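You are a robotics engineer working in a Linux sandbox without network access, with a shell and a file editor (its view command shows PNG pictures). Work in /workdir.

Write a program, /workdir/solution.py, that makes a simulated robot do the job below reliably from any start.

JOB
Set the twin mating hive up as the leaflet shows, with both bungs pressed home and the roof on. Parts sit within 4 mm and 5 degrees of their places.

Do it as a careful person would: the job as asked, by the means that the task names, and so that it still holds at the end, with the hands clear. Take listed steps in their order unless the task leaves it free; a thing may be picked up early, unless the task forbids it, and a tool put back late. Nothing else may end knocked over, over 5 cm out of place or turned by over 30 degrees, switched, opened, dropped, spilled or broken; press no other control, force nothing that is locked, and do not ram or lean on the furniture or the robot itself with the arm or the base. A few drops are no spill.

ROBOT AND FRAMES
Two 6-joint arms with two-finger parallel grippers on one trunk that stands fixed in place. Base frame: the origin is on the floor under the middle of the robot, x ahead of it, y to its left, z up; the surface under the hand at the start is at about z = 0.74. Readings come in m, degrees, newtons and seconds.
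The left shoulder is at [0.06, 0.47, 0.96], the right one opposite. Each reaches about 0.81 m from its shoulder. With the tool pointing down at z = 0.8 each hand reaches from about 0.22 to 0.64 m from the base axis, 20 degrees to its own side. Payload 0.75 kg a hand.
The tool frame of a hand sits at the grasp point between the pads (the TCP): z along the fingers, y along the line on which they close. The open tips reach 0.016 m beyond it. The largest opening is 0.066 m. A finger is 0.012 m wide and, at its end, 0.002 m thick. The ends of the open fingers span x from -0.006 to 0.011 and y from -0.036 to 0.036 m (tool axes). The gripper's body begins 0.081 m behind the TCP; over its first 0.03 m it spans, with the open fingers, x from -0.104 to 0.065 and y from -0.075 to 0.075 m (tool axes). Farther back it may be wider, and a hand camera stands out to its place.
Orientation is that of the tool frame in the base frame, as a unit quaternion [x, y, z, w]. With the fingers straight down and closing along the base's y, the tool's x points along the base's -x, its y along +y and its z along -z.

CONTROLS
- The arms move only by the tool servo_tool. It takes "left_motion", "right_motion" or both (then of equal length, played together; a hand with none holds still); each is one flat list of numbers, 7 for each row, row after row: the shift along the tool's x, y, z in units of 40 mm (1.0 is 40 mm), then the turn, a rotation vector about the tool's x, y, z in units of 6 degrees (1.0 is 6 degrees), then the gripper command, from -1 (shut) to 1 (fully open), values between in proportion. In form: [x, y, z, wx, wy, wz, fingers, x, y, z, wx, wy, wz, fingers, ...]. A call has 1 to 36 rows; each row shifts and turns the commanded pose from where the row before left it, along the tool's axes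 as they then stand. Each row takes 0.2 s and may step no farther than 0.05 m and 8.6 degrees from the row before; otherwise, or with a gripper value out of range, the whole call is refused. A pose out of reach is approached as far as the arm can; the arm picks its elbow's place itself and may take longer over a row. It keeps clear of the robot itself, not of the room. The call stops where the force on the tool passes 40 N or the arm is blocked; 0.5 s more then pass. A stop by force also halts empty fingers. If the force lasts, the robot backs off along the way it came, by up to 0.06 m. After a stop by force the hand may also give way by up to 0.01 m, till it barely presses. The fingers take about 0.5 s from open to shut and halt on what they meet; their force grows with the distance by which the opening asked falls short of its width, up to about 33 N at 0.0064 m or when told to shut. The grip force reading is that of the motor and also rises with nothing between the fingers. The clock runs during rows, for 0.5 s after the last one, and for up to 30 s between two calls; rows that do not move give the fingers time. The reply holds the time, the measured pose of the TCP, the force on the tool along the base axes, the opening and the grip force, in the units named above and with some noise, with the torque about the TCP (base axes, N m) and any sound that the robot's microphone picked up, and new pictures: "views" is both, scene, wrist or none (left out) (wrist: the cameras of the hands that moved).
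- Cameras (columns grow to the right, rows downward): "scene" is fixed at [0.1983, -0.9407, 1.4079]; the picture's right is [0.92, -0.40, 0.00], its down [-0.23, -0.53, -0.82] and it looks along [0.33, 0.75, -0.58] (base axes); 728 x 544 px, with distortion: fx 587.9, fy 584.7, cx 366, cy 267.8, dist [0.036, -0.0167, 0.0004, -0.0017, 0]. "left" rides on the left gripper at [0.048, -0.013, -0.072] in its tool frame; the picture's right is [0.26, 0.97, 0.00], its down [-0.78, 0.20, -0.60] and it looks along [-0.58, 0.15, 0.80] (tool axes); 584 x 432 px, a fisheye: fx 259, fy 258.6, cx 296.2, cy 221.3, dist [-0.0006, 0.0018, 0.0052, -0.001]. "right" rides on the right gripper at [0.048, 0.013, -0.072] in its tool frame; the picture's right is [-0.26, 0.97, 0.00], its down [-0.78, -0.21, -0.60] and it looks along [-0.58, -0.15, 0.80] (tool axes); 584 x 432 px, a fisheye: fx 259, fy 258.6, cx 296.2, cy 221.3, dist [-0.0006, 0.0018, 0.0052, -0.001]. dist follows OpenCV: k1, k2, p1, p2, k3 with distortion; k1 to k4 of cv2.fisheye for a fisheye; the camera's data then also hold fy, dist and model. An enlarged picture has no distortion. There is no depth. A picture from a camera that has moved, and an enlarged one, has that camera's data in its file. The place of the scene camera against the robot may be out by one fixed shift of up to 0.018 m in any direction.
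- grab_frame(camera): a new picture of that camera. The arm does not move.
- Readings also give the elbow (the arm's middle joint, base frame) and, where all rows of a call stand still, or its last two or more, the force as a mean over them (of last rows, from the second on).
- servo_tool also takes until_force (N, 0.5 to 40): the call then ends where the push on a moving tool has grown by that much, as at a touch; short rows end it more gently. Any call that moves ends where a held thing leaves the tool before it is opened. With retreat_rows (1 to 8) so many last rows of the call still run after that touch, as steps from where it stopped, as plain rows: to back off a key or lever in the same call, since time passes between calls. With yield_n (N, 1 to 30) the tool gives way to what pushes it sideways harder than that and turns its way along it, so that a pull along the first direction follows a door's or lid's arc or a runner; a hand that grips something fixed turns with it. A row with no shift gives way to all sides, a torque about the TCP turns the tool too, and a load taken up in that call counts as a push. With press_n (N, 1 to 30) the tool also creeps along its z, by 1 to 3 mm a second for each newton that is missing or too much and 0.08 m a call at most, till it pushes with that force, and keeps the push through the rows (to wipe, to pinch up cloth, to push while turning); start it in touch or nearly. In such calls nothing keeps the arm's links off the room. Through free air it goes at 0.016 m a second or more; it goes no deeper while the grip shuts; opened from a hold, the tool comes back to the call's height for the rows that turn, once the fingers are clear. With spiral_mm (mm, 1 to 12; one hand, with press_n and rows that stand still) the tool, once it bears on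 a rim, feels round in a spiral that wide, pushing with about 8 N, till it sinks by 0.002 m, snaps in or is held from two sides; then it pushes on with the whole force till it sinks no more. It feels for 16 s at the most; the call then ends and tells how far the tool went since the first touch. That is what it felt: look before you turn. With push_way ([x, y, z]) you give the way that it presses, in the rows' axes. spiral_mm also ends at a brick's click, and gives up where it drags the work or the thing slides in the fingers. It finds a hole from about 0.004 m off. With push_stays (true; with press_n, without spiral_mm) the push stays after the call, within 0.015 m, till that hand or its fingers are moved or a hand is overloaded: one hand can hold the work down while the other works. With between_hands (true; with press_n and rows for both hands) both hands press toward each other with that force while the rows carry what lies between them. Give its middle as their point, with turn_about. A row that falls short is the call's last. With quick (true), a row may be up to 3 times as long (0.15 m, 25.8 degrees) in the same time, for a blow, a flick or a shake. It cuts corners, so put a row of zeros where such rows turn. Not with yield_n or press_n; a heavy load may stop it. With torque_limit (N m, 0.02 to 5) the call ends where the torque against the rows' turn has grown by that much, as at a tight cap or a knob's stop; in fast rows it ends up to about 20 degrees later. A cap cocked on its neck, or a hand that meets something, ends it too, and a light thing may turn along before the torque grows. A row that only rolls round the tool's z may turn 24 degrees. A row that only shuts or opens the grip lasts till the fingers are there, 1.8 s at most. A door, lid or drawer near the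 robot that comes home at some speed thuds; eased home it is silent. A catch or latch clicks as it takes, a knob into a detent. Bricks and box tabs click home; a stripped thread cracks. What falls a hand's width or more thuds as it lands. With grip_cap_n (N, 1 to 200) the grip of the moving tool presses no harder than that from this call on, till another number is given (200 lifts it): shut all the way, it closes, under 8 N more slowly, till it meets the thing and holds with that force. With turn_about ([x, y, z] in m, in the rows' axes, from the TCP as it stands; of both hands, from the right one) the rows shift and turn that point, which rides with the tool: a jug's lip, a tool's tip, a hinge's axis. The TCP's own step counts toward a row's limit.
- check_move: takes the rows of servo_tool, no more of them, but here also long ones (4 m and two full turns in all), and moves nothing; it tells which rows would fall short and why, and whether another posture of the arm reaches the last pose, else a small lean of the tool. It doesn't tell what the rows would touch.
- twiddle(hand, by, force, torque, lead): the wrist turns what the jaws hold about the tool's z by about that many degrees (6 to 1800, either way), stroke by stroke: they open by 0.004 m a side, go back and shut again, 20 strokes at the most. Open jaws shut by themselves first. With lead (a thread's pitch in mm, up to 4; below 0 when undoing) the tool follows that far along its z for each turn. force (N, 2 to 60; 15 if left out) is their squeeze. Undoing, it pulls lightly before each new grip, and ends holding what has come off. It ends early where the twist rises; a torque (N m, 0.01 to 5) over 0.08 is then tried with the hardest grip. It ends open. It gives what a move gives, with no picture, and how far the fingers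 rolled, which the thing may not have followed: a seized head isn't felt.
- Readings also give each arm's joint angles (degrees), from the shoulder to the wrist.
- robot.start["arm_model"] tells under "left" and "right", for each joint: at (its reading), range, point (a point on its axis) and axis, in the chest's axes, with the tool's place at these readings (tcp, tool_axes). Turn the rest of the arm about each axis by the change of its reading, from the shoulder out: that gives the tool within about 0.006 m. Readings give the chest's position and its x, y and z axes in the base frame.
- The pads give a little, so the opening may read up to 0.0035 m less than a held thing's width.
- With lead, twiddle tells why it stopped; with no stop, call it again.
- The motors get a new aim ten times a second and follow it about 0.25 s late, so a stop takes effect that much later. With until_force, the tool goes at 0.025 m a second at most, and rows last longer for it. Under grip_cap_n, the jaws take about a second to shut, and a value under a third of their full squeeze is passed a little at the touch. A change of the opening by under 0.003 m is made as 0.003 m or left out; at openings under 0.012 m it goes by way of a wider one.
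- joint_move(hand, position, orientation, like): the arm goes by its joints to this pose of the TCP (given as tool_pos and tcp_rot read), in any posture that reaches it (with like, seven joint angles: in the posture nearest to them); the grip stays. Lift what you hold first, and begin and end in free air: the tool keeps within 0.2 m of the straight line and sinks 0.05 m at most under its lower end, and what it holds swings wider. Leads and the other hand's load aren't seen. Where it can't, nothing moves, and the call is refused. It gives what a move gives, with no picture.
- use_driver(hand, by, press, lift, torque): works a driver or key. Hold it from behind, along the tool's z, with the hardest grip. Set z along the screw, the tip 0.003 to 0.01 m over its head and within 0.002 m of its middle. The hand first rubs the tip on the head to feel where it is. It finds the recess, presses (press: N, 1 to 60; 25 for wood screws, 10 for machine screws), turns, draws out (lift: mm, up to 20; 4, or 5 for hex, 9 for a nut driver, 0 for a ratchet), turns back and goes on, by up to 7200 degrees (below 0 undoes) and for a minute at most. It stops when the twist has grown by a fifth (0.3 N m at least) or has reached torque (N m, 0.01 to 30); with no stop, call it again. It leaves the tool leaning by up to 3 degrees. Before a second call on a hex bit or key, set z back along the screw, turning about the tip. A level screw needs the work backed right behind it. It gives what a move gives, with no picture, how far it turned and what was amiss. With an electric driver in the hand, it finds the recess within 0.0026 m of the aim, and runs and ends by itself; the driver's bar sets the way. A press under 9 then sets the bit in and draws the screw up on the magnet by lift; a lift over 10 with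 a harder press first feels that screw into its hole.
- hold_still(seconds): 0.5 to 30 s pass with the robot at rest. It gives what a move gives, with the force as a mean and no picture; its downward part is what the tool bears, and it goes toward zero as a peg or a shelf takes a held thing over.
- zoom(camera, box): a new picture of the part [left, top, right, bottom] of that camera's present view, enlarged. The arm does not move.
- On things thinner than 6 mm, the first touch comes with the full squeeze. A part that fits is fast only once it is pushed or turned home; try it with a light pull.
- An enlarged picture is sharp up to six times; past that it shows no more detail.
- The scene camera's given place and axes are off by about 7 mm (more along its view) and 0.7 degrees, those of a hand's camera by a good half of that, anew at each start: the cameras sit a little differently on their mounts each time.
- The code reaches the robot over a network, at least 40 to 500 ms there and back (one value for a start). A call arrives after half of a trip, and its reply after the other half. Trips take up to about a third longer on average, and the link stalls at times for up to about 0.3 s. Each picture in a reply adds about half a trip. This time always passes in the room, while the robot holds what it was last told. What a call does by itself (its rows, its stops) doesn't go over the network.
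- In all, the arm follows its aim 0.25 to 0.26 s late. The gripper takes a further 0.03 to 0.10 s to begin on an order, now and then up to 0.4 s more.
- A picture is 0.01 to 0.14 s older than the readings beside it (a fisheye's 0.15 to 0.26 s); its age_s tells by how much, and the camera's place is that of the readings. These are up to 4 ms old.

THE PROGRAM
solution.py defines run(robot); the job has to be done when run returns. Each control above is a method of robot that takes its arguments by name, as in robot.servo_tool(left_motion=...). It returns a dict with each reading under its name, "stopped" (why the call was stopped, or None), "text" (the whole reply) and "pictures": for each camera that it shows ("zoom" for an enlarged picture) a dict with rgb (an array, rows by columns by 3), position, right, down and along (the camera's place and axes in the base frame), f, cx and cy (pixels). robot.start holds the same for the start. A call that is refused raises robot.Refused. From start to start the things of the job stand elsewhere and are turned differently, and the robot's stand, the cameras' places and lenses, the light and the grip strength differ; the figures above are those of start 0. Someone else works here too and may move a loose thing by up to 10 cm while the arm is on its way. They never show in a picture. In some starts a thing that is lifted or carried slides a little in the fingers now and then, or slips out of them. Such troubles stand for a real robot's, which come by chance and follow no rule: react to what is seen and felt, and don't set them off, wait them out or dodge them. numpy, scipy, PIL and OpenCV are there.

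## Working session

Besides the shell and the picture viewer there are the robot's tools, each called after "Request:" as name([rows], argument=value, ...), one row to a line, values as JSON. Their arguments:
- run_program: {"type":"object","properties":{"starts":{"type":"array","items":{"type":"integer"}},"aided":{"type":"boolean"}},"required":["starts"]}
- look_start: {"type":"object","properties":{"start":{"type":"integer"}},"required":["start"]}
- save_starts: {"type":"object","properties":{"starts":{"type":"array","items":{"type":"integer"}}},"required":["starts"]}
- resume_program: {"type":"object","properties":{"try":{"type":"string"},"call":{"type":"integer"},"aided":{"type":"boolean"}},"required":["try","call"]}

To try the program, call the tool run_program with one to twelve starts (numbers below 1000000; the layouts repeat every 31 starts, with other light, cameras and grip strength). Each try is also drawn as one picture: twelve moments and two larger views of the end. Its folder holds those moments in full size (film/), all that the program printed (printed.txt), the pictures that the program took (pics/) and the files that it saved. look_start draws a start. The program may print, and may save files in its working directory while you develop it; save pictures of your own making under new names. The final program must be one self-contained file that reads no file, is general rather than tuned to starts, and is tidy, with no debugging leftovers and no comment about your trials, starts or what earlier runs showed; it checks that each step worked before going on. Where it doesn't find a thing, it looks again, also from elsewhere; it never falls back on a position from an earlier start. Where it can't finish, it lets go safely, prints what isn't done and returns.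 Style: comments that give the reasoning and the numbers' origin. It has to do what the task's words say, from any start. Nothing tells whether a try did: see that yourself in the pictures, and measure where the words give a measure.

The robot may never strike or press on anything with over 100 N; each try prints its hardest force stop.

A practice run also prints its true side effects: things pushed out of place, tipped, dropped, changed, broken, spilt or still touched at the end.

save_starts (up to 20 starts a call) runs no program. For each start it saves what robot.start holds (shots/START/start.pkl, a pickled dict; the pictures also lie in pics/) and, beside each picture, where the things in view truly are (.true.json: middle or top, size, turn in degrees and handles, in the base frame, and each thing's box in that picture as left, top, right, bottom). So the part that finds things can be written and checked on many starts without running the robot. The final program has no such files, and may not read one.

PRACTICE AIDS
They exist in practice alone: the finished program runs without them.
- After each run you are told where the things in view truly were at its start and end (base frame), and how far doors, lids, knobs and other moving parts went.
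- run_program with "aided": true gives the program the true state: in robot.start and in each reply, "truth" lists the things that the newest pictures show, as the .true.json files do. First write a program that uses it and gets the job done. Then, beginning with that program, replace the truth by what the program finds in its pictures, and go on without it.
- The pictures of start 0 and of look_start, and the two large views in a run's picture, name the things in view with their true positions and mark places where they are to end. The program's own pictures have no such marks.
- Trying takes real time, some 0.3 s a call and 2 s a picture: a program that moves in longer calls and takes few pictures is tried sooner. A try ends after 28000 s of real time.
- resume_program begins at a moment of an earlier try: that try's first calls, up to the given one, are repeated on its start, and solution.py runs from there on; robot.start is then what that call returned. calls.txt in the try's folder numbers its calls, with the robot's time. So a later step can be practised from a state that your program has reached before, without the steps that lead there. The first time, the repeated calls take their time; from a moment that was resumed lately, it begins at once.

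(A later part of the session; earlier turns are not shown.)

```bash
cd /workdir && cat src/30_arms.py src/35_grips.py
```

```text
# ---------------------------------------------------------------------------------------------
# The arms.  Lengths and ranges are those of robot.start["arm_model"]; the six angles here are
# waist, shoulder, elbow, forearm roll, wrist bend and wrist roll, with the same signs on both
# sides.  The hand's sizes come from its description and from its outline in the pictures.
# ---------------------------------------------------------------------------------------------

HANDS = ("left", "right")
SIDE = {"left": -1, "right": 1}
OTHER_HAND = {"left": "right", "right": "left"}
UPPER_ARM, FOREARM, HAND_LENGTH = np.array([0.05955, 0, 0.3]), 0.3, 0.1997
JOINT_AXES = (2, 1, 1, 2, 1, 2)
# The elbow stays clear of the stretched arm and the wrist clear of the straight one: at both the
# robot cannot follow small steps.
LOWEST, HIGHEST = np.radians([-150, -95, 28, -165, 10, -168]), np.radians([150, 68.5, 165, 165, 120, 168])
FULL_OPENING = 0.066
PINCH = np.array([4.6, 0, 12.0]) * MM       # the middle of the fingertips' pads, in the tool frame
FINGERTIP = np.array([4.6, 0, 15.5]) * MM


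def shoulder(hand):
    return np.array([0.06, -0.47 * SIDE[hand], 0.96])


def from_shoulders(points):
    """How far points lie from the nearer shoulder, as seen from above."""
    return np.min([np.linalg.norm((points - shoulder(hand))[:, :2], axis=1) for hand in HANDS], axis=0)


def links(angles, hand):
    """The frames behind each of the six joints and, last, the tool's."""
    angles = np.asarray(angles, float)
    steps = (shoulder(hand), np.zeros(3), UPPER_ARM, FOREARM * UP, np.zeros(3), np.zeros(3))
    frames, M = [], np.eye(4)
    for joint, step in enumerate(steps):
        M = M @ pose(turn(JOINT_AXES[joint], angles[..., joint]), step)
        frames.append(M)
    return frames + [M @ shift(z=HAND_LENGTH)]


def forward(angles, hand):
    return links(angles, hand)[-1]


def solve(tool, hand):
    """Joint angles for tool poses: elbow up, wrist bent downwards.  Too far a pose gives a straight arm."""
    wrist = tool[..., :3, 3] - tool[..., :3, 2] * HAND_LENGTH - shoulder(hand)
    upper, crook = np.linalg.norm(UPPER_ARM), np.arctan2(UPPER_ARM[0], UPPER_ARM[2])
    bend = np.arccos(np.clip(((wrist ** 2).sum(-1) - upper ** 2 - FOREARM ** 2) / (2 * upper * FOREARM), -1, 1))
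    waist = np.arctan2(wrist[..., 1], wrist[..., 0])
    lean = (np.arctan2(np.hypot(wrist[..., 0], wrist[..., 1]), wrist[..., 2])
            - np.arctan2(FOREARM * np.sin(bend), upper + FOREARM * np.cos(bend)) - crook)
    W = np.swapaxes(turn(2, waist) @ turn(1, lean + bend + crook), -1, -2) @ tool[..., :3, :3]
    return np.stack([waist, lean, bend + crook, np.arctan2(W[..., 1, 2], W[..., 0, 2]),
                     np.arccos(np.clip(W[..., 2, 2], -1, 1)), np.arctan2(W[..., 2, 1], -W[..., 2, 0])], -1)


def jacobian(angles, hand):
    """The tool's small motion, in its own axes, for a small turn of each joint."""
    frames = links(angles, hand)
    back = inverse(frames[-1])
    return np.stack([adjoint(back @ M)[:, 3 + axis] for M, axis in zip(frames, JOINT_AXES)], 1)


def levers(angles, hand):
    """The lever that the hand's weight has about each joint."""
    frames = links(angles, hand)
    return np.array([np.cross(frames[6][:3, 3] - M[:3, 3], -UP) @ M[:3, axis] for M, axis in zip(frames, JOINT_AXES)])


def make_robot_shapes():
    """A finger has y = 0 at its pad and grows outwards.  Only its three measured outlines are matched."""
    a, b, c, e = np.array([(9.69, 0.25, 15.52), (-0.37, -0.11, 14.68), (-19.62, 5.12, -40), (15.5, 14.61, -15)])
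    blade = [(np.array([a, b, c, e, (9, 2, 14), (-0.4, 2, 14), (-19.6, 25, -40), (17, 6, -40), (17, 25, -40)]), DARK)]
    knuckle = block(-20, 19, 6, 36, -75, -24, DARK)
    steps = block(-3, 11, 0, 5, 7, 15.5, DARK) + block(-7, 13, 0, 9, -3, 7, DARK) + block(-14, 17, 0, 18, -24, -3, DARK)
    shapes = {}
    for side in (-1, 1):
        flip = np.array([1, side, 1])
        outlines = [(p * flip, (p + (q - p) * share) * flip) for p, q, share in ((a, b, 1), (b, c, 0.7), (a, e, 0.8))]
        seen, solid = ([(corners * flip, paint) for corners, paint in part + knuckle] for part in (blade, steps))
        shapes[side] = Shape(seen, solid, outlines)
        # The fingers go into narrow gaps, so their tapering ends get a probe every 5 mm of each edge.
        taper = Shape([(blade[0][0] * flip, DARK)])
        near_tip = taper.points[(taper.ranks < 0.2) & (taper.points[:, 2] > -22 * MM)]
        shapes[side].probes = np.vstack([shapes[side].probes, near_tip])
    shapes["palm"] = Shape(block(-35, 35, -77, 77, -105, -75, DARK) + block(-106, -30, -25, 25, -140, -81, DARK)
                           + block(-38, 38, -38, 38, -235, -105, DARK), edges=[])
    shapes["camera"] = Shape(prism([(40, -70), (56, -66), (68, -82), (60, -100), (35, -100)], -28, 28, DARK), edges=[])
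    shapes["forearm"] = Shape(block(-28, 28, -40, 40, -320, 10, DARK), edges=[])
    shapes["upper arm"] = Shape(block(-28, 28, -45, 45, 0, 325, DARK) + block(28, 80, -45, 45, 270, 325, DARK)
                                + block(-60, 60, -65, 65, -60, 50, DARK), edges=[])
    # The plate and the two pedestals, as large as check_move shows the robot to shun them.
    shapes["mount"] = Shape(block(-100, 178, -600, 600, 700, 850, DARK)
                            + mirrored(block(-52, 172, 358, 582, 850, 935, DARK), "y"), edges=[])
    return shapes


def wrist_reach(angles):
    """How far out the wrist is from the waist's axis."""
    return (UPPER_ARM[0] * np.cos(angles[..., 1]) + UPPER_ARM[2] * np.sin(angles[..., 1])
            + FOREARM * np.sin(angles[..., 1] + angles[..., 2]))


def strain(angles, leeway=0.0):
    """How awkward postures are: 0 well inside the joints' ranges, some units near their ends, infinite beyond."""
    room = np.minimum(angles - LOWEST, HIGHEST - angles)
    cost = (np.maximum(1 - room / (18 * DEG), 0) ** 2).sum(-1) * 3
    # The wrist keeps off the arm's own pedestal.
    return np.where((room > -leeway).all(-1) & (wrist_reach(angles) > 0.17), cost, np.inf)


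FAR = 0.03      # clearance beyond this is not told apart


def clearances(frames, probes, obstacles):
    """For the bench and each obstacle, and for each of a stack of poses: how far the probes stay off.

    Each probe has x, y, z and a margin of its own.
    """
    points = apply(frames, probes[:, :3]).astype(np.float32)
    rooms = [(np.minimum(points[..., 2] - TABLE_Z, FAR) - probes[:, 3]).min(-1)]
    for shape, M in obstacles:
        local = (points - M[:3, 3].astype(np.float32)) @ M[:3, :3].astype(np.float32)
        near = ((local > shape.low - FAR) & (local < shape.high + FAR)).all(-1)
        room = np.full(near.shape, FAR, np.float32)
        room[near] = np.minimum(shape.distance(local[near]), FAR)
        rooms.append((room - probes[:, 3]).min(-1))
    return np.array(rooms)


def clearance(frames, probes, obstacles):
    return clearances(frames, probes, obstacles).min(0)


# Seen from above, a thing is told by how far it reaches in each of these directions.
COMPASS = turn(2, np.arange(144) * np.pi / 72)[:, :, 0].astype(np.float32)


def footprint(points):
    return (points.astype(np.float32) @ COMPASS.T).max(-2)


def ground_gap(a, b):
    """The gap between two footprints; negative where they overlap."""
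    return -(a + np.roll(b, len(COMPASS) // 2, -1)).min(-1)


# ---------------------------------------------------------------------------------------------
# The ways to hold each thing, and the places where the things belong.
# ---------------------------------------------------------------------------------------------

def hand_probes(parts, opening):
    """Points on the hand, with margins that grow away from the fingertips: its turn is less sure than their place."""
    points = np.vstack([parts[side].probes + [0, side * opening / 2, 0] for side in (-1, 1)]
                       + [parts["palm"].probes, parts["camera"].probes])
    return np.c_[points, 0.03 * np.linalg.norm(points - PINCH, axis=1)]


def row_of(xs, ys, zs):
    return list(itertools.product(xs, ys, zs))


def both_signs(*values):
    return sorted({sign * value for value in values for sign in (-1, 1)})


X_AXIS, Y_AXIS, Z_AXIS = np.eye(3)
# For each kind: pinch points, closing axis and width (mm), and whether the hold is fit for setting
# the thing in its place.  The other holds serve to pick it up and hand it over.
PINCHES = {
    "divider": [(row_of(both_signs(0, 18, 36), [0], [96]), Y_AXIS, 6, True),
                (row_of(both_signs(52), [0], [45, 75]) + row_of(both_signs(0, 36), [0], [10]), Y_AXIS, 6, False)],
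    "feeder": [(row_of(both_signs(0, 15, 30, 40), [0], [76]), Y_AXIS, 32, True),
               (row_of(both_signs(42), [0], [20, 45]), Y_AXIS, 32, False),
               (row_of(both_signs(60), both_signs(8), [76.5]), Z_AXIS, 7, False)],
    "frame": [(row_of(both_signs(0, 14, 28, 38), [0], [86.5]), Y_AXIS, 22, True),
              (row_of(both_signs(49), [0], [20, 55]), Y_AXIS, 18, False),
              (row_of(both_signs(59), both_signs(5), [86.5]) + row_of([0], both_signs(7.5), [86.5]), Z_AXIS, 7, False)],
    "slide": [([(0, -14, 47)], X_AXIS, 12, True),
              (row_of([0], [-1.5], [14, 30, 46]), X_AXIS, 40, False),
              (row_of(both_signs(15), [-1.5], [31, 46]), Y_AXIS, 3, False),
              (row_of(both_signs(15), [-1.5], [27.5]), Z_AXIS, 55, False),
              ([(0, -16, 46)], Z_AXIS, 18, False)],
    "cover": [(row_of(both_signs(46), both_signs(0, 20, 38), [17.5]), X_AXIS, 12, True)],
    "bung": [([(0, 0, 13.5)], X_AXIS, 35, True)],
    "roof": [(row_of(both_signs(0, 15), [0], [57]), Y_AXIS, 20, True)],
    "hive": [(row_of(both_signs(20, 55, 90), both_signs(66), [92]), Y_AXIS, 12, True),
             (row_of(both_signs(128), both_signs(0, 35), [105]), X_AXIS, 12, True)],
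}


# The hand as balls: centre, radius, and whether the ball goes along with a finger.
HAND_BALLS = np.array([(x * MM, side * y * MM, z * MM, radius * MM, on_finger) for x, y, z, radius, on_finger in (
    (4, 6, 8, 8, 1), (1, 12, -12, 14, 1), (0, 24, -48, 25, 1), (0, 45, -92, 38, 0), (-70, 0, -110, 38, 0),
    (52, 0, -83, 32, 0), (0, 0, -150, 45, 0)) for side in ((-1, 1) if y else (1,))])


class Grips:
    """All holds of one kind of thing, as tool poses in the thing's frame."""

    def __init__(self, kind, shape, parts):
        tools, widths, fit = [], [], []
        for pinches, axis, width, for_setting in PINCHES[kind]:
            down = -Z_AXIS if axis[2] == 0 else X_AXIS
            leans = turn(1, np.arange(0, 360, 7.5) * DEG)
            frames = [np.array([np.cross(y, down), y, down]).T @ leans for y in (axis, -axis)]
            found = (pose(np.vstack(frames), np.array(pinches)[:, None] * MM) @ pose(p=-PINCH)).reshape(-1, 4, 4)
            # The open hand must get there without touching the thing itself.
            probes = hand_probes(parts, (width + 5) * MM)
            found = found[np.minimum(*(clearances(found @ shift(z=-back), probes, [(shape, np.eye(4))])[1]
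                                       for back in (0, 0.02))) > 0]
            if kind == "bung":
                found = (likenesses(kind)[:, None] @ found[found[:, 0, 1] > 0]).reshape(-1, 4, 4)
            tools += list(found)
            widths += [width * MM] * len(found)
            fit += [for_setting] * len(found)
        self.tools, self.widths, self.fit = np.array(tools), np.array(widths), np.array(fit)
        # A thing turns in the fingers the more easily the farther to one side its weight hangs.
        self.costs = np.linalg.norm((apply(self.tools, PINCH) - shape.centre)[:, :2], axis=1) / 0.04
        self.probes = hand_probes(parts, self.widths.max())

    def off_bench(self, M):
        """Which holds keep the hand off the bench while the thing lies at M."""
        return clearance(M @ self.tools, self.probes, []) > 2 * MM

    def beside(self, tools, widths):
        """For other holds of the same thing: the room between a hand there and one at each of these holds."""
        def balls(tools, widths):
            opened = np.sign(HAND_BALLS[:, :3] * Y_AXIS) * (HAND_BALLS[:, 4] * widths[:, None] / 2)[..., None]
            return np.swapaxes(apply(tools, HAND_BALLS[:, :3] + opened), 0, 1).astype(np.float32)

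        room = np.full((len(tools), len(self.tools)), FAR, np.float32)
        for (a, radius_a), (b, radius_b) in itertools.product(zip(balls(tools, widths), HAND_BALLS[:, 3]),
                                                              zip(balls(self.tools, self.widths), HAND_BALLS[:, 3])):
            np.minimum(room, cdist(a, b) - radius_a - radius_b, out=room)
        # The two arms come from opposite sides.
        return np.where(tools[:, :3, 2] @ self.tools[:, :3, 2].T < 0.2, room, -FAR)

    def passing_costs(self):
        return passing_cost(self.beside(self.tools, self.widths))


def passing_cost(room):
    return np.where(room > 6 * MM, 8 + ((FAR - room) / (10 * MM)) ** 2, np.inf)


def placed(x, y, z, yaw_deg):
    return standing(x * MM, y * MM, z * MM, yaw_deg * DEG)


# Each part's places in the hive's frame, in the leaflet's order.
SEATS = {
    "divider": [placed(0, 0, FLOOR, 90)],
    "feeder": [placed(x, 0, LEDGE - 73, 90) for x in FEEDER_SLOTS],
    "frame": [placed(x, 0, LEDGE - 83, 90) for x in FRAME_SLOTS],
    "slide": [placed(x, -72.5, FLOOR, 0) for x in ENTRANCES],
    "cover": [placed(x, 0, RIM - 4.5, 0) for x in COVER_PLACES],
    "bung": [placed(x, 0, RIM - 0.5, 0) for x in COVER_PLACES],
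    "roof": [placed(0, 0, 100, 0)],
}
# How far over its seat a part is clear of the hive.
HOVER = {"divider": 0.118, "feeder": 0.097, "frame": 0.107, "slide": 0.042, "cover": 0.03, "bung": 0.03, "roof": 0.05}
# Beside a hanging part there is little room for the fingers; once its lugs are in their 13 mm deep
# notches it is left to drop the rest.
DROP = collections.defaultdict(float, feeder=0.005, frame=0.005)


# How the things that can be put aside lie on the bench, as turns about their x axes in degrees: a
# slide rests on its back or on its tab.  Frames and the divider stay in their stands until needed.
RESTS = {"feeder": (0,), "slide": (-90, 64), "cover": (0,), "bung": (0,), "roof": (0,)}


def lying(shape, R, x=0.0, y=0.0):
    """The pose(s) of a thing that touches the bench in an attitude."""
    return pose(R, np.stack(np.broadcast_arrays(x, y, TABLE_Z - (R[..., 2, :] @ shape.hull.T).min(-1)), -1))


def likenesses(kind):
    """The turns after which a thing looks the same."""
    count = {"slide": 1, "hive": 1, "bung": 24}.get(kind, 2)
    return standing(0, 0, 0, np.arange(count) * 2 * np.pi / count)
```

```bash
cd /workdir && cat dev/t40.py && cat dev/ps.py && grep -n "camera" src/60_world.py | head -20
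```

```text
import sys,re,glob,os;sys.path.insert(0,'/workdir/dev')
from vt import *
from hooks import *
rows=[]
for f in sorted(glob.glob('/workdir/runs/03[1-9]*/log.txt')+glob.glob('/workdir/runs/04*/log.txt')):
    run=f.split('/')[-2]
    if len(sys.argv)>1 and not run.startswith(tuple(sys.argv[1:])):continue
    L=open(f).read().splitlines();V=None
    for i,l in enumerate(L):
        m=re.match(r'SET (left|right) (slide \d) \((\S+) ',l)
        if not m:continue
        ws=[];sw=0;end='';q=''
        for k in L[i+1:]:
            w=re.match(r'\s*watch #(\d+) .*off\((.*?)\)\((.*?)\)',k)
            if w:ws.append((int(w[1]),w[2],w[3]))
            if 'swayTrue' in k:sw+=1
            if 'LETGO' in k:q=re.search(r'q\((.*?)\)',k)[1]
            if k.startswith(('TROUBLE',' CHECK ')):end='ok' if 'CHECK' in k else k[8:50];break
        if not ws:continue
        V=V or views(run)
        v=V[min((n for n in V if V[n]['cam']==m[1]),key=lambda n:abs(n-ws[-1][0]))]
        H=inverse(v['things']['hive']);c=(H@v['V'])[:3,3]*1000;T=H@v['hands'][m[1]][0]
        d=np.linalg.norm((v['hands'][m[1]][0][:3,3]-shoulder(m[1]))[:2])
        rows.append((c[1],f"{run[:3]}_{run[9:]:5}{m[1][0]} camy{c[1]:5.0f} lean{np.degrees(np.arctan2(T[1,2],-T[2,2])):4.0f} x{T[1,0]:+.0f} d{d:.2f} n{ws[-1][0]-ws[0][0]:3} w{len(ws)} s{sw} ({ws[-1][1]}) {end}"))
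for _,r in sorted(rows):print(r)
"""planning simulator: ideal execution on a fake world.  ps.py starts... (env J=jitter seed)"""
from fw import *
from ov import sheet
class Ideal(Builder):
    def say(s,*a):s.story.append(' '.join(map(str,a)))
    def seek(s,*a):raise Trouble('seek')
    def review(s,*a):pass
    def look(s,cam,names,*a):return dict.fromkeys(names,True)
    def recover(s):s.say('!!');s.bad+=1
    def set_opening(s,h,o):s.arms[h].opening=o
    def jump(s,h,tool):
        a=s.arms[h];a.read=a.command=tool;a.angles=solve(tool,h);s.nodes[h].local=tool
        assert (a.angles>LOWEST-8*DEG).all() and (a.angles<HIGHEST+8*DEG).all(),('range',np.degrees(a.angles))
    def play(s,h,path,*a,**k):s.jump(h,forward(path[-1],h))
    def press(s,*a,**k):pass
    def grip(s,h,name,g):
        G=s.grips[kind_of(name)];s.nodes[name].parent=h;s.nodes[name].local=inverse(G.tools[g]);s.arms[h].load=name;s.arms[h].attempts=0;s.arms[h].width=s.arms[h].opening=G.widths[g]
    def take(s,p):s.say(f'{p.hand[0].upper()}:{p.name.replace(" ","")}[{p.cost:.0f}{"s" if not np.allclose(p.tool,s.grips[kind_of(p.name)].tools[p.grip]) else ""}]');super().take(p)
    def pass_on(s,*a):s.say('pass');super().pass_on(*a)
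    def put_down(s,h,*a):
        n=s.arms[h].load;super().put_down(h,*a);s.nodes[n].local=lying(s.nodes[n].shape,s.pose(n)[:3,:3],*s.pose(n)[:2,3]);s.say('down'+f1(s.pose(n)[:2,3],2))
    def touch_down(s,h,n,t):super().touch_down(h,n,t);s._t=n;s.say('t%.0f'%np.degrees(np.arccos(-(s.pose(n)@t)[2,2])))
    def audit(s,k):pass
    def check_seat(s,n):s.unchecked.remove(n)
    def note_snap(s,n):s.snapped.add(n)
    def press(s,h,f,rows=0,sway=None,way=None):
        if sway is not None:s.nodes[s._t].local=pose(p=sway[-1])@s.nodes[s._t].local;s.say('DRAW',s._t,f1(sway[-1],2))
    def lose(s,n):pass
    def discover(s,c):pass
    def haul(s,h,path):
        super().haul(h,path);s.say(f'DRAG{h[0]}{len(path)}'+f1(s.pose('hive')[:2,3],2)+'%.0f'%np.degrees(yaw_of(s.pose('hive'))))
    def set_in(s,h,n,seat):
        s.rest(OTHER_HAND[h]);s.travel(h,s.aim(n,seat,HOVER[kind_of(n)]+.005));s.glide(h,s.aim(n,seat,DROP[kind_of(n)]));s.say('set%.0f/%.0f'%(np.degrees(s.arms[h].angles[2]),np.degrees(np.arccos(-s.pose(h)[2,2]))));s.nodes[n].local=inverse(s.pose(h))@s.seat_pose(seat);s.let_go(h,seat.base);s.seated[n]=seat
    def step(s):
        try:
            was=s.sited;r=super().step()
            if s.sited and not was:s.pic=top(s,k=350)
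            return r
        except Trouble as e:
            s.say('TROUBLE',e)
            if s.bad>2:raise StopIteration
            raise
def make(s):
    w=fake_world(s,Ideal);w.story=[];w.bad=0;w.mishaps=(Trouble,);w.missing={};w.robot.Refused=Trouble;w.pic=None
    for h in HANDS:w.jump(h,forward(w.arms[h].resting,h))
    return w
if __name__=='__main__':
    ims=[]
    for s in map(int,sys.argv[1:]):
        t=time.time();w=make(s);a=top(w,k=350,title=str(s))
        try:r=w.work()
        except StopIteration:r='FAILED'
        print(s,r,'%.0fs'%(time.time()-t),' '.join(w.story),flush=True)
        ims+=[a]+([w.pic] if w.pic is not None else [])
    sheet(ims,os.environ.get('O','/workdir/v/a.png'),1000)
25:def camera_pose(data):
54:        self.lenses = {camera: (data["f"], np.array([data["cx"], data["cy"]]), np.array(data["rgb"].shape[1::-1]))
55:                       for camera, data in robot.start["pictures"].items()}
56:        # The cameras' spreads are those that the robot's description gives.
57:        self.add("scene camera", None, camera_pose(robot.start["pictures"]["scene"]), spread([9, 9, 12], 0.6))
63:            mount = inverse(arm.read) @ camera_pose(robot.start["pictures"][hand])
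64:            self.add(f"{hand} camera", hand, mount, spread([2.8, 2.8, 3.8], 0.3))
147:    def shoot(self, camera, points=None, margin=0.015):
149:        f, middle, size = self.lenses[camera]
150:        low, high = (np.zeros(2), size) if camera == "scene" else (middle - 0.72 * f, middle + 0.72 * f)
152:            seen = apply(inverse(self.pose(f"{camera} camera")), points)
155:            # The scene camera is nearly a pinhole; a fisheye's radius grows with the angle itself.
156:            pixels = middle + f * unit(seen[:, :2]) * (np.tan(np.minimum(angle, 1.3)) if camera == "scene"
164:        picture = Picture(self.robot.zoom(camera=camera, box=box)["pictures"]["zoom"], camera)
165:        # Each camera has a colour cast of its own, which its first, wide view of the bench tells.  Later
167:        before, leeway = (self.bench[camera], 0.06) if camera in self.bench else (USUAL_BENCH, 0.15)
168:        self.bench[camera] = bench_tint(picture.rgb, before, leeway)
172:        seen, H = self.relative(name, f"{picture.camera} camera")
174:                     self.pose(f"{picture.camera} camera"), self.bodies(name), self.rng)
178:        seen, H = self.relative(name, f"{match.picture.camera} camera")
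```

```bash
cd /workdir && cat src/60_world.py src/70_motion.py
```

```text
# ---------------------------------------------------------------------------------------------
# The world as the program knows it: the robot's readings, the belief, and looking at things.
# ---------------------------------------------------------------------------------------------

# A hand truly lies off its reading by the joints' zero errors, a shift of the arm's foot, a shift
# of the fingers and some sag.  These constants are learnt while looking; here are their spreads.
ARM_CONSTANTS = np.r_[np.array([1.3, 0.8, 1.0, 2.5, 1.3, 1.5]) * DEG, [3.5 * MM] * 3, [0.4 * DEG] * 3,
                      [1.5 * MM] * 3, [0.7 * DEG] * 3]
ARM_REST = spread(0.9, 0.25)        # what the constants leave unexplained; it changes with the posture
READING_NOISE = spread(0.15, 0.06)
# Spots a centimetre apart, over all that may be bench.
BENCH_GRID = np.stack(np.meshgrid(np.arange(0.15, 1.05, 0.01), np.arange(-0.9, 0.85, 0.01), TABLE_Z, indexing="ij"),
                      -1)[:, :, 0]


def arm_error(angles, hand):
    """How the arm's constants move the tool, in its own axes."""
    J, foot = jacobian(angles, hand), adjoint(inverse(forward(angles, hand)) @ pose(p=shoulder(hand)))
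    # Gravity bends the elbow and the wrist by the share of their longest levers that it has.
    return np.hstack([J, foot, np.eye(6)[:, :3], J[:, 2:5] * levers(angles, hand)[2:5] / (0.5, 0.2, 0.2)])


def camera_pose(data):
    axes = np.array([data["right"], data["down"], data["along"]]).T
    return pose(Rotation.from_matrix(axes).as_matrix(), data["position"])


def kind_of(name):
    return name.rstrip(" 0123456789")


class Arm:
    """One arm's latest readings."""

    def __init__(self, hand, reply):
        self.hand = hand
        self.note(reply)

    def note(self, reply):
        self.read = pose(Rotation.from_quat(reply[f"{self.hand}_tcp_rot"]).as_matrix(), reply[f"{self.hand}_tool_pos"])
        self.angles = solve(self.read, self.hand)
        self.opening = reply[f"{self.hand}_grip_width"]
        self.force = np.array(reply[f"{self.hand}_wrist_force"])


class World(Belief):
    def __init__(self, robot):
        super().__init__()
        self.robot, self.rng = robot, np.random.default_rng(0)
        self.shapes, self.robot_shapes = make_shapes(), make_robot_shapes()
        self.things, self.bench, self.bench_seen, self.heard = [], {}, np.zeros(BENCH_GRID.shape[:2], bool), ""
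        self.lenses = {camera: (data["f"], np.array([data["cx"], data["cy"]]), np.array(data["rgb"].shape[1::-1]))
                       for camera, data in robot.start["pictures"].items()}
        # The cameras' spreads are those that the robot's description gives.
        self.add("scene camera", None, camera_pose(robot.start["pictures"]["scene"]), spread([9, 9, 12], 0.6))
        self.arms = {hand: Arm(hand, robot.start) for hand in HANDS}
        for hand, arm in self.arms.items():
            self.add(f"{hand} constants", None, np.zeros(len(ARM_CONSTANTS)), np.diag(ARM_CONSTANTS ** 2))
            self.add(hand, None, arm.read, np.zeros((6, 6)))
            self.follow(hand, arm.read, arm.angles, 0)
            mount = inverse(arm.read) @ camera_pose(robot.start["pictures"][hand])
            self.add(f"{hand} camera", hand, mount, spread([2.8, 2.8, 3.8], 0.3))
            self.set_fingers(hand)

    def follow(self, hand, read_before, angles_before, kept):
        """Moves a hand's node to its new reading; only the share `kept` of its unexplained error stays."""
        arm, node, constants = self.arms[hand], self.nodes[hand], self.nodes[f"{hand} constants"]
        change = arm_error(arm.angles, hand) - kept * arm_error(angles_before, hand)
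        node.local = arm.read @ motion(kept * difference(read_before, node.local) + change @ constants.local)
        H = np.zeros((6, len(self.cov)))
        H[:, node.index], H[:, constants.index] = kept * np.eye(6), change
        self.carry(hand, H)
        self.loosen(hand, (1 - kept ** 2) * ARM_REST + READING_NOISE)

    def set_fingers(self, hand):
        for side in (-1, 1):
            self.add(f"{hand} finger {side + 1}", hand, shift(y=side * self.arms[hand].opening / 2),
                     spread([0.1, 0.2, 0.1], 0.1), self.robot_shapes[side])

    def note(self, reply):
        """Takes in the readings of a reply."""
        self.heard += str(reply.get("heard", ""))
        for hand, arm in self.arms.items():
            read, angles = arm.read, arm.angles
            arm.note(reply)
            if not np.array_equal(read, arm.read):
                self.follow(hand, read, angles, np.exp(-np.linalg.norm(arm.angles - angles) / (50 * DEG)))
            self.set_fingers(hand)

    def reading_for(self, hand, tool):
        """What the hand has to read for it to truly lie at a pose."""
        arm, constants = self.arms[hand], self.nodes[f"{hand} constants"].local
        error = difference(arm.read, self.pose(hand))
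        angles = solve(tool @ inverse(motion(error)), hand)
        error += (arm_error(angles, hand) - arm_error(arm.angles, hand)) @ constants
        return tool @ inverse(motion(error))

    def bodies(self, without=None):
        """Everything that can hide something in a picture."""
        found = [(node.shape, self.pose(name)) for name, node in self.nodes.items() if node.shape and name != without]
        for hand, arm in self.arms.items():
            frames = links(arm.angles, hand)
            found += [(self.robot_shapes["palm"], self.pose(hand)), (self.robot_shapes["forearm"], frames[3]),
                      (self.robot_shapes["upper arm"], frames[1])]
        return found

    def bench_span(self, *more):
        """The corners of the rectangle round all that was seen of the bench."""
        spots = np.vstack([BENCH_GRID[self.bench_seen][:, :2], *more])
        return np.array([spots.min(0), spots.max(0)])

    def corners(self, *names):
        return np.vstack([apply(self.pose(name), self.nodes[name].shape.corners) for name in names])

    def middle(self, name):
        return apply(self.pose(name), self.nodes[name].shape.centre)

    def footprint(self, name):
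        return footprint(apply(self.pose(name), self.nodes[name].shape.hull))

    def apart(self, name, other):
        """The gap between two things as seen from above."""
        return ground_gap(self.footprint(name), self.footprint(other))

    def alike(self, kind, A, B):
        """Whether two poses of a thing are much the same."""
        shape = self.shapes[kind]
        if np.linalg.norm(apply(A, shape.centre) - apply(B, shape.centre)) > 0.008 + shape.radius / 10:
            return False
        if kind in ("bung", "flask"):
            return A[:3, 2] @ B[:3, 2] > 0.95
        angle = gap(A, B)[1] if kind in ("hive", "slide", "leaflet") else min(gap(A, B)[1], gap(A @ HALF_TURN, B)[1])
        return angle < 18 * DEG

    def lying_odds(self, shape, M):
        """A thing mostly lies steady on the bench, and else touches another; any other pose gets 0."""
        others = [(self.nodes[name].shape, inverse(self.pose(name)) @ M) for name in self.things]
        if any(np.mean(other.distance(apply(seen, shape.samples)) < -2 * MM) > 0.15 for other, seen in others):
            return 0
        steady = (shape.rests[:, 2] @ M[2, :3]).max() > np.cos(12 * DEG)
        if steady and abs(apply(M, shape.hull)[:, 2].min() - TABLE_Z) < 0.01:
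            return 1.4
        return int(any(other.distance(apply(seen, shape.probes)).min() < 8 * MM for other, seen in others))

    def shoot(self, camera, points=None, margin=0.015):
        """An enlarged picture that holds these points, or the whole view."""
        f, middle, size = self.lenses[camera]
        low, high = (np.zeros(2), size) if camera == "scene" else (middle - 0.72 * f, middle + 0.72 * f)
        if points is not None:
            seen = apply(inverse(self.pose(f"{camera} camera")), points)
            off_axis = np.linalg.norm(seen[:, :2], axis=1, keepdims=True)
            angle = np.arctan2(off_axis, seen[:, 2:])
            # The scene camera is nearly a pinhole; a fisheye's radius grows with the angle itself.
            pixels = middle + f * unit(seen[:, :2]) * (np.tan(np.minimum(angle, 1.3)) if camera == "scene"
                                                       else np.minimum(angle, 0.75))
            room = f * margin / np.median(np.linalg.norm(seen, axis=1))
            low, high = pixels.min(0) - room, pixels.max(0) + room
            half = np.minimum(np.maximum((high - low) / 2, size / 12), size / 2)     # sharp up to six times
            centre = np.clip((low + high) / 2, half, size - half)
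            low, high = centre - half, centre + half
        box = [int(value) for value in np.rint(np.r_[low, high])]
        picture = Picture(self.robot.zoom(camera=camera, box=box)["pictures"]["zoom"], camera)
        # Each camera has a colour cast of its own, which its first, wide view of the bench tells.  Later
        # pictures may be filled by brown or cork, whose tints are only 0.11 from the bench's.
        before, leeway = (self.bench[camera], 0.06) if camera in self.bench else (USUAL_BENCH, 0.15)
        self.bench[camera] = bench_tint(picture.rgb, before, leeway)
        return picture

    def match(self, picture, name, extra=0):
        seen, H = self.relative(name, f"{picture.camera} camera")
        return Match(picture, self.nodes[name].shape, seen, H @ self.cov @ H.T + extra,
                     self.pose(f"{picture.camera} camera"), self.bodies(name), self.rng)

    def absorb(self, name, match, roughness=0):
        """A match is never better than a quarter of a pixel, nor than the shapes themselves."""
        seen, H = self.relative(name, f"{match.picture.camera} camera")
        blur = np.hypot(0.1 * MM, 0.25 * np.median(match.outline.pixel_size))
        surprise = difference(seen, match.measured[0]) + match.measured[1]
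        noise = match.noise + spread(blur / MM, 0.1) + roughness
        # Its distance comes from its size in the picture, so a small thing far away is unsure in depth.
        noise[:3, :3] += np.outer(*[inverse(seen)[:3, 3] * 0.15 * MM / match.shape.radius] * 2)
        # A measurement far off all expectation is more likely a little wrong than the belief is.
        oddness = surprise @ np.linalg.solve(H @ self.cov @ H.T + noise, surprise)
        self.update(H, surprise, noise * max(1, oddness / 15) ** 2)


# ---------------------------------------------------------------------------------------------
# Moving.  The joints stick: each one follows only once its command has crossed a band of friction.
# The program keeps count of where in that band each command stands and crosses it when a joint
# has to turn round; what is left it takes out by the readings.
# ---------------------------------------------------------------------------------------------

# Measured joint by joint: the reading less the command in the band's middle, per metre of lever; the
# size of the jerks in which it moves; and its stiffness in N m per radian under a push with the fingertips.
SAG = np.radians([0, 2.1, 1, 2, 0.4, 0])
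SMALLEST_STEP = np.radians([0.03, 0.06, 0.08, 0.3, 0.3, 0.3])
STIFFNESS = np.array([43, 265, 227, 10, 37, 10])
FAST, SLOW, CREEP = 0.03, 0.012, 0.004      # metres in one row of 0.2 s
DRAWN_IN = np.radians([0, -20, 110, 0, 70, 0])
# In free air the joints' friction reads as an upward force between -4 and 8 N.  Well beyond these,
# the hand is caught, or it bears on something.
CAUGHT, BEARING = -5.5, 12
STAND_OFF = 0.015       # a long move ends up to a centimetre off its aim, so it ends this far from all things


def take_up(slack, before, after):
    """Where the commands stand in their bands after the joints have moved."""
    # Half of each band, a little under its measure; the shoulder's grows with its load.
    band = np.radians([0.1, 0.28 + 0.92 * wrist_reach(after), 0.22, 0.1, 0.12, 0.1])
    return np.clip(slack + 2 * band * (after - before) / SMALLEST_STEP, -band, band)


class Trouble(Exception):
    """A step did not go as planned."""


class Mover(Looker):
    def __init__(self, robot):
        super().__init__(robot)
        for arm in self.arms.values():
            arm.slack, arm.fingers, arm.load = np.zeros(6), 1.0, None
            self.anchor(arm.hand)
            arm.resting = self.resting_posture(arm.hand)

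    # ---- room for the hands ----

    def hand_probes(self, opening):
        return hand_probes(self.robot_shapes, opening)

    def load_probes(self, name, held):
        points = apply(held, self.nodes[name].shape.probes)
        return np.c_[points, np.zeros(len(points))]

    def around(self, *without):
        """The things that no hand holds."""
        return [name for name in self.things if name not in (*without, *(arm.load for arm in self.arms.values()))]

    def solids(self, names):
        return [(self.nodes[name].shape, self.pose(name)) for name in names] + [(self.robot_shapes["mount"], np.eye(4))]

    def hand_bodies(self, tool, opening):
        parts = self.robot_shapes
        return ([(parts[side], tool @ shift(y=side * opening / 2)) for side in (-1, 1)]
                + [(parts["palm"], tool), (parts["camera"], tool)])

    def arm_bodies(self, hand):
        arm = self.arms[hand]
        found = self.hand_bodies(self.pose(hand), arm.opening)
        found.append((self.robot_shapes["forearm"], links(arm.angles, hand)[3]))
        return found + ([(self.nodes[arm.load].shape, self.pose(arm.load))] if arm.load else [])

    # ---- single calls ----

    def command_for(self, hand, angles):
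        """The commanded angles at which the joints read these ones, in free air."""
        return angles + self.arms[hand].slack - SAG * levers(angles, hand)

    def anchor(self, hand):
        """The robot does not tell its command, and a sum of rows drifts; in free air the readings give it."""
        self.arms[hand].command = forward(self.command_for(hand, self.arms[hand].angles), hand)

    def send(self, hand, commands, fingers=None, **options):
        """Plays commanded poses; two still rows at the end let the arm come to rest before a picture."""
        arm = self.arms[hand]
        commands = np.concatenate([[arm.command], commands, [commands[-1]] * 2])
        steps = difference(commands[:-1], commands[1:]) / np.repeat([40 * MM, 6 * DEG], 3)
        fingers = np.broadcast_to(arm.fingers if fingers is None else fingers, len(steps))
        rows, arm.fingers = np.c_[steps, fingers], fingers[-1]
        for first in range(0, len(rows), 36):
            part = rows[first:first + 36]
            reply = self.robot.servo_tool(**{f"{hand}_motion": part.ravel().tolist()}, **options)
            self.note(reply)
            arm.command = commands[first + len(part)]
            short = [key for key in reply if "out of reach" in key]
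            if reply["stopped"] or short:
                self.anchor(hand)
                raise Trouble(f"the {hand} arm stopped: {reply['stopped'] or reply[short[0]]}")
        return reply

    def play(self, hand, path, pace, afresh=False):
        """Leads the readings along a path of joint angles, starting and ending softly.

        afresh: the command's lead over the readings, as left by pressing on something, is given up.
        """
        arm = self.arms[hand]
        path = np.vstack([arm.angles, path])
        tools = forward(path, hand)
        distances, angles = gap(tools[:-1], tools[1:])
        turning = np.maximum(angles, abs(np.diff(path, axis=0)).max(1)) / (5 * DEG * np.sqrt(pace / FAST))
        rows = np.r_[0, np.cumsum(np.maximum(distances / pace, turning) + 1e-9)]
        speeds = np.arange(1.0, np.ceil(rows[-1] + min(rows[-1], 2)) + 1)
        speeds = np.minimum(np.minimum(speeds, speeds[::-1]), 3)
        done = np.cumsum(speeds) / speeds.sum()
        wanted = np.stack([np.interp(done * rows[-1], rows, joint) for joint in path.T], 1)
        lead = solve(arm.command, hand) - self.command_for(hand, arm.angles)
        commands, before = [], arm.angles
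        for share, angles in zip(done, wanted):
            arm.slack = take_up(arm.slack, before, angles)
            commands.append(self.command_for(hand, angles) + (1 - afresh * share) * lead)
            before = angles
        self.send(hand, forward(np.array(commands), hand))

    def set_opening(self, hand, opening):
        self.send(hand, [self.arms[hand].command], np.clip(2 * opening / FULL_OPENING - 1, -1, 1))

    # ---- short, exact moves ----

    def glide(self, hand, tool, pace=SLOW, point=PINCH, afresh=False):
        """Takes the hand to a true pose, with a point of it going straight."""
        arm = self.arms[hand]
        goal = self.reading_for(hand, tool)
        change = solve(goal, hand) - arm.angles
        if (change + arm.angles < LOWEST - 8 * DEG).any() or (change + arm.angles > HIGHEST + 8 * DEG).any():
            raise Trouble(f"the {hand} arm cannot reach that far")
        # Wrist joints with less than a jerk to go stay put; the big joints bring the point to its place.
        change[3:][abs(change[3:]) < SMALLEST_STEP[3:]] = 0
        about = pose(p=point)
        for _ in range(2):
            angles = arm.angles + change
            slope = adjoint(inverse(about))[:3] @ jacobian(angles, hand)[:, :3]
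            change[:3] += np.linalg.solve(slope, difference(forward(angles, hand) @ about, goal @ about)[:3])
        goal = forward(arm.angles + change, hand)
        count = 2 + int(gap(arm.read, goal)[0] / 0.02 + gap(arm.read, goal)[1] / (10 * DEG))
        path = solve(blend(arm.read @ about, goal @ about, np.linspace(0, 1, count)[1:]) @ inverse(about), hand)
        self.play(hand, path, pace, afresh)

    def miss(self, hand, tool, point=PINCH):
        """How far a point of the hand lies off its place, in the base's axes, and the hand's turn off its own."""
        now = self.pose(hand)
        return apply(now, point) - apply(tool, point), gap(now, tool)[1]

    def settle(self, hand, tool, within, pace=SLOW, point=PINCH, tries=6, height=5 * MM):
        """Glides to a pose and corrects until the point is within a distance of its place.

        The shoulder's wide band of friction makes the height coarser than the rest, so a height
        that is near enough is left alone.  A hand that bears on something is not pushed on.
        """
        for attempt in range(tries + 1):
            off, angle = self.miss(hand, tool, point)
            if np.linalg.norm(off[:2]) < within and abs(off[2]) < height and angle < 0.6 * DEG + within / 0.25:
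                return True
            if attempt < tries and self.arms[hand].force[2] < BEARING:
                self.glide(hand, shift(z=off[2] * (abs(off[2]) < 0.7 * height)) @ tool, pace, point)
        return False

    def nudge(self, hand, offset):
        """Shifts the hand straight.  After a push the first part of the way only takes the push off."""
        goal = pose(p=offset) @ self.pose(hand)
        for _ in range(5):
            self.glide(hand, goal, afresh=True)
            self.anchor(hand)
            if self.miss(hand, goal)[0] @ unit(offset) > -6 * MM:
                return
        raise Trouble(f"the {hand} hand does not come free")

    def press(self, hand, force, rows=6, sway=None, way=-UP):
        """Lets the hand sink until it pushes with a force; sway lists shifts to go through meanwhile."""
        arm = self.arms[hand]
        before, shifts = arm.angles, np.zeros((rows, 3)) if sway is None else sway
        self.send(hand, pose(p=shifts) @ arm.command, press_n=force, push_way=(way @ arm.read[:3, :3]).tolist())
        arm.slack = take_up(arm.slack, before, arm.angles)
        self.anchor(hand)

    def bear_down(self, hand, force):
        """Pushes straight down with the fingertips.  The soft joints give way sideways, so the command goes askew."""
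        arm = self.arms[hand]
        slope = arm.read[:3, :3] @ adjoint(pose(p=-FINGERTIP))[:3] @ jacobian(arm.angles, hand)
        way = unit(slope / STIFFNESS @ slope.T @ -UP)
        # A stop by force only means that the push was firm enough.
        with contextlib.suppress(Trouble):
            self.press(hand, force * -way[2], rows=12, way=way)
        self.nudge(hand, -0.025 * way)

    # ---- long moves ----

    def ways(self, hand, start, end):
        """Joint paths between two postures, the plainest first."""
        count = 4 + int(abs(end - start).max() / (4 * DEG))
        shares = np.linspace(0, 1, count)[:, None]
        straight = start + (end - start) * shares
        # With the arm's own turn taken out, the hand can turn about one axis: a load then stays level.
        first, last = (turn(2, -angles[0]) @ forward(angles, hand)[:3, :3] for angles in (start, end))
        spin = Rotation.from_matrix(last @ first.T).as_rotvec()
        wrists = links(straight, hand)[4][:, :3, 3]
        for lift in (0, 0.04, 0.08, 0.14):
            raised = wrists + lift * np.minimum(4 * np.minimum(shares, 1 - shares), 1) * UP
            turns = [turn(2, straight[:, 0]) @ Rotation.from_rotvec(shares * vector).as_matrix() @ first
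                     for vector in (spin, spin - 2 * np.pi * unit(spin))]
            for R in turns + [forward(straight, hand)[:, :3, :3]]:
                path = solve(pose(R, raised) @ shift(z=HAND_LENGTH), hand)
                if (abs(np.diff(path, axis=0)).max() < 25 * DEG and (path > LOWEST - 8 * DEG).all()
                        and (path < HIGHEST + 8 * DEG).all()):
                    yield path
            if not lift:
                yield straight

    def surroundings(self, hand):
        """The probes of a hand and its load, and all that they have to keep clear of."""
        arm = self.arms[hand]
        probes = self.hand_probes(arm.opening)
        if arm.load:
            probes = np.vstack([probes, self.load_probes(arm.load, self.nodes[arm.load].local)])
        return probes, self.solids(self.around()) + self.arm_bodies(OTHER_HAND[hand])

    def way_out(self, hand, tool, room):
        """The shortest straight shift that gives a hand at a pose that much room, or the most there is."""
        ways = unit(np.vstack([UP, -tool[:3, 2], COMPASS[::12] + 0.4 * UP]))
        lengths = np.arange(0, 0.1, 0.008)
        offsets = ways[:, None] * lengths[:, None]
        tools = pose(p=offsets) @ tool
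        rooms = clearance(tools, *self.surroundings(hand))
        costs = lengths + 8 * np.maximum(room - rooms, 0) + 0.01 * (np.arange(len(ways)) > 1)[:, None]
        # On its way the hand must not get into anything, nor out of reach.
        barred = (rooms < min(rooms[0, 0], 3 * MM) - 1.5 * MM) | np.isinf(strain(solve(tools, hand), 7 * DEG))
        costs[:, 1:][np.cumsum(barred[:, 1:], axis=1) > 0] = np.inf
        return offsets.reshape(-1, 3)[np.argmin(costs)]

    def route(self, hand, start, end):
        """A path that is as clear of everything as its two ends allow, or None."""
        probes, obstacles = self.surroundings(hand)
        error = inverse(self.arms[hand].read) @ self.pose(hand)
        for path in self.ways(hand, start, end):
            tools = forward(path, hand) @ error
            start_off, end_off = (np.linalg.norm(tools[:, :3, 3] - tools[i, :3, 3], axis=1) for i in (0, -1))
            # Under way, the hand may be a centimetre lower than it is told.
            sunk = pose(p=np.outer(np.minimum(np.minimum(start_off, end_off) / 12, 0.01), -UP)) @ tools
            room = np.minimum(clearance(tools, probes, obstacles), clearance(sunk, probes, obstacles))
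            if (room > np.minimum(np.minimum(start_off / 6 + room[0], end_off / 6 + room[-1]) - 3 * MM, 0.018)).all():
                return path
        return None

    def travel(self, hand, tool):
        """Takes the hand, and what it holds, through free air to a little over a true pose."""
        offset = self.way_out(hand, self.pose(hand), 0.6 * STAND_OFF)
        if offset.any():
            self.nudge(hand, offset)
        tool = shift(z=0.007) @ tool
        tool = pose(p=self.way_out(hand, tool, STAND_OFF)) @ tool
        start, end = self.arms[hand].angles, solve(self.reading_for(hand, tool), hand)
        path = self.route(hand, start, end)
        # Otherwise the arm draws in and rises, swings, and reaches out again.
        for height in (0.5, 1.0):
            if path is None:
                drawn = [angles + height * (DRAWN_IN - angles) * [0, 1, 1, 0, 0, 0] for angles in (start, end)]
                legs = [self.route(hand, a, b) for a, b in itertools.pairwise([start, *drawn, end])]
                path = np.vstack(legs) if all(leg is not None for leg in legs) else None
        if path is None:
            raise Trouble(f"the {hand} arm finds no free way")
        self.play(hand, path, FAST, afresh=True)
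        self.anchor(hand)

    def resting_posture(self, hand):
        """The arm turned outwards, so that it hides as little of the bench from the scene camera as it can."""
        view, parts = self.pose("scene camera"), self.robot_shapes
        spots = np.stack(np.meshgrid(np.linspace(0.24, 0.8, 20), np.linspace(-0.7, 0.6, 40), TABLE_Z), -1)
        rays = apply(inverse(view), spots.reshape(-1, 3))

        def hidden(angles):
            frames = links(angles, hand)
            bodies = [(parts["upper arm"], frames[1]), (parts["forearm"], frames[3])]
            bodies += self.hand_bodies(frames[6], FULL_OPENING)
            return np.sum(trace(bodies, view, rays)[1] >= 0) + 3 * abs(angles[0])

        return min((np.radians([-SIDE[hand] * waist, lean, elbow, 0, 60, 0]) for waist in (45, 70, 90, 110, 125)
                    for lean, elbow in ((-20, 110), (15, 90), (-45, 135))), key=hidden)

    def at_rest(self, hand):
        return abs(self.arms[hand].angles - self.arms[hand].resting).max() < 12 * DEG

    def rest(self, hand):
        if not self.at_rest(hand):
            self.travel(hand, forward(self.arms[hand].resting, hand))
```

```bash
cd /workdir/dev && timeout 500 python t40.py 033 034 036 | cut -c1-120
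```

```text
034_27   l camy -182 lean  40 x-1 d0.49 n 15 w3 s3 (2.7 -0.4 2.9) ok
036_1030 r camy -177 lean  76 x-0 d0.60 n 12 w3 s2 (-0.3 0.2 1.4) ok
036_1031 l camy -172 lean  31 x-1 d0.44 n 14 w3 s2 (0.1 0.1 1.6) ok
034_29   l camy -159 lean  23 x-1 d0.47 n 11 w3 s0 (-0.2 0.3 0.3) ok
034_29   l camy -132 lean  55 x+1 d0.49 n 16 w4 s0 (-0.3 0.8 0.6) ok
033_23   l camy -127 lean  52 x+1 d0.48 n 11 w3 s0 (-0.2 0.7 0.6) ok
036_1029 l camy -117 lean  46 x+1 d0.63 n 20 w4 s0 (-0.5 0.1 1.6) ok
034_26   l camy -117 lean  45 x+1 d0.54 n 13 w3 s2 (-0.5 2.0 1.1) ok
034_26   l camy -114 lean  44 x+1 d0.47 n 12 w3 s0 (-0.4 1.1 0.2) ok
034_27   l camy -109 lean  40 x+1 d0.43 n 11 w3 s0 (-0.5 -0.9 0.3) ok
033_25   r camy -104 lean  38 x+1 d0.50 n 12 w3 s0 (0.1 0.5 -0.8) ok
033_25   r camy  -96 lean  32 x+1 d0.59 n 19 w4 s0 (0.4 0.4 -0.5) ok
033_20   l camy  -93 lean  30 x+1 d0.44 n 11 w3 s0 (-0.0 0.5 1.3) ok
036_1029 l camy  -92 lean  31 x+1 d0.54 n 12 w3 s1 (-0.9 -0.0 -0.3) ok
036_1032 l camy  -90 lean  31 x+1 d0.50 n 15 w3 s0 (0.6 -1.2 1.3) ok
033_24   l camy  -89 lean  31 x+1 d0.47 n 13 w3 s1 (-0.1 -2.7 1.3) ok
034_28   l camy  -89 lean  30 x+1 d0.42 n 22 w4 s0 (-0.3 0.3 1.5) ok
034_47   r camy  -89 lean  30 x+1 d0.62 n 13 w3 s0 (0.6 0.6 2.9) ok
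033_23   l camy  -87 lean  30 x+1 d0.53 n 12 w3 s0 (0.8 -1.9 2.1) ok
033_24   l camy  -82 lean  27 x+1 d0.55 n 56 w9 s5 (0.4 0.4 2.5) ok
033_21   l camy  -82 lean  27 x+1 d0.43 n 16 w4 s0 (0.0 -0.1 2.1) ok
033_20   l camy  -80 lean  23 x+1 d0.52 n 17 w4 s2 (0.6 0.1 0.1) ok
034_30   l camy  -77 lean  23 x+1 d0.52 n 15 w3 s1 (1.6 0.4 -0.2) ok
036_1030 r camy  -76 lean  22 x+1 d0.54 n 82 w16 s4 (-0.1 -0.1 0.5) ok
033_22   l camy  -75 lean  22 x+1 d0.51 n 13 w3 s0 (1.1 0.3 2.1) ok
036_1027 r camy  -75 lean  23 x+1 d0.60 n 16 w3 s2 (-0.0 0.7 0.3) ok
034_28   l camy  -75 lean  20 x+1 d0.51 n 16 w3 s3 (1.8 -0.8 -1.5) ok
036_1032 l camy  -75 lean  21 x+1 d0.47 n 52 w10 s4 (2.2 -0.7 3.0) ok
033_22   l camy  -74 lean  20 x+1 d0.59 n 27 w5 s1 (2.5 -1.0 3.1) ok
034_47   r camy  -74 lean  19 x+1 d0.52 n 24 w6 s3 (-1.0 -1.6 2.7) ok
034_30   l camy  -74 lean  21 x+1 d0.60 n 67 w11 s7 (3.6 -1.6 -0.9) #515 the left arm stopped: row 1 (row 1: t
033_21   r camy  -61 lean  14 x+1 d0.54 n 14 w3 s0 (-1.1 -0.1 -0.4) ok
036_1031 l camy  -56 lean  10 x+1 d0.53 n 27 w6 s2 (-5.0 -3.2 0.8) #478 the slide 2 is not where it was
036_1027 l camy  -49 lean   4 x+1 d0.55 n 18 w4 s4 (0.6 -0.9 3.5) ok
034_30   r camy  -48 lean   8 x+1 d0.46 n 14 w3 s0 (-0.9 -0.4 0.1) ok
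```

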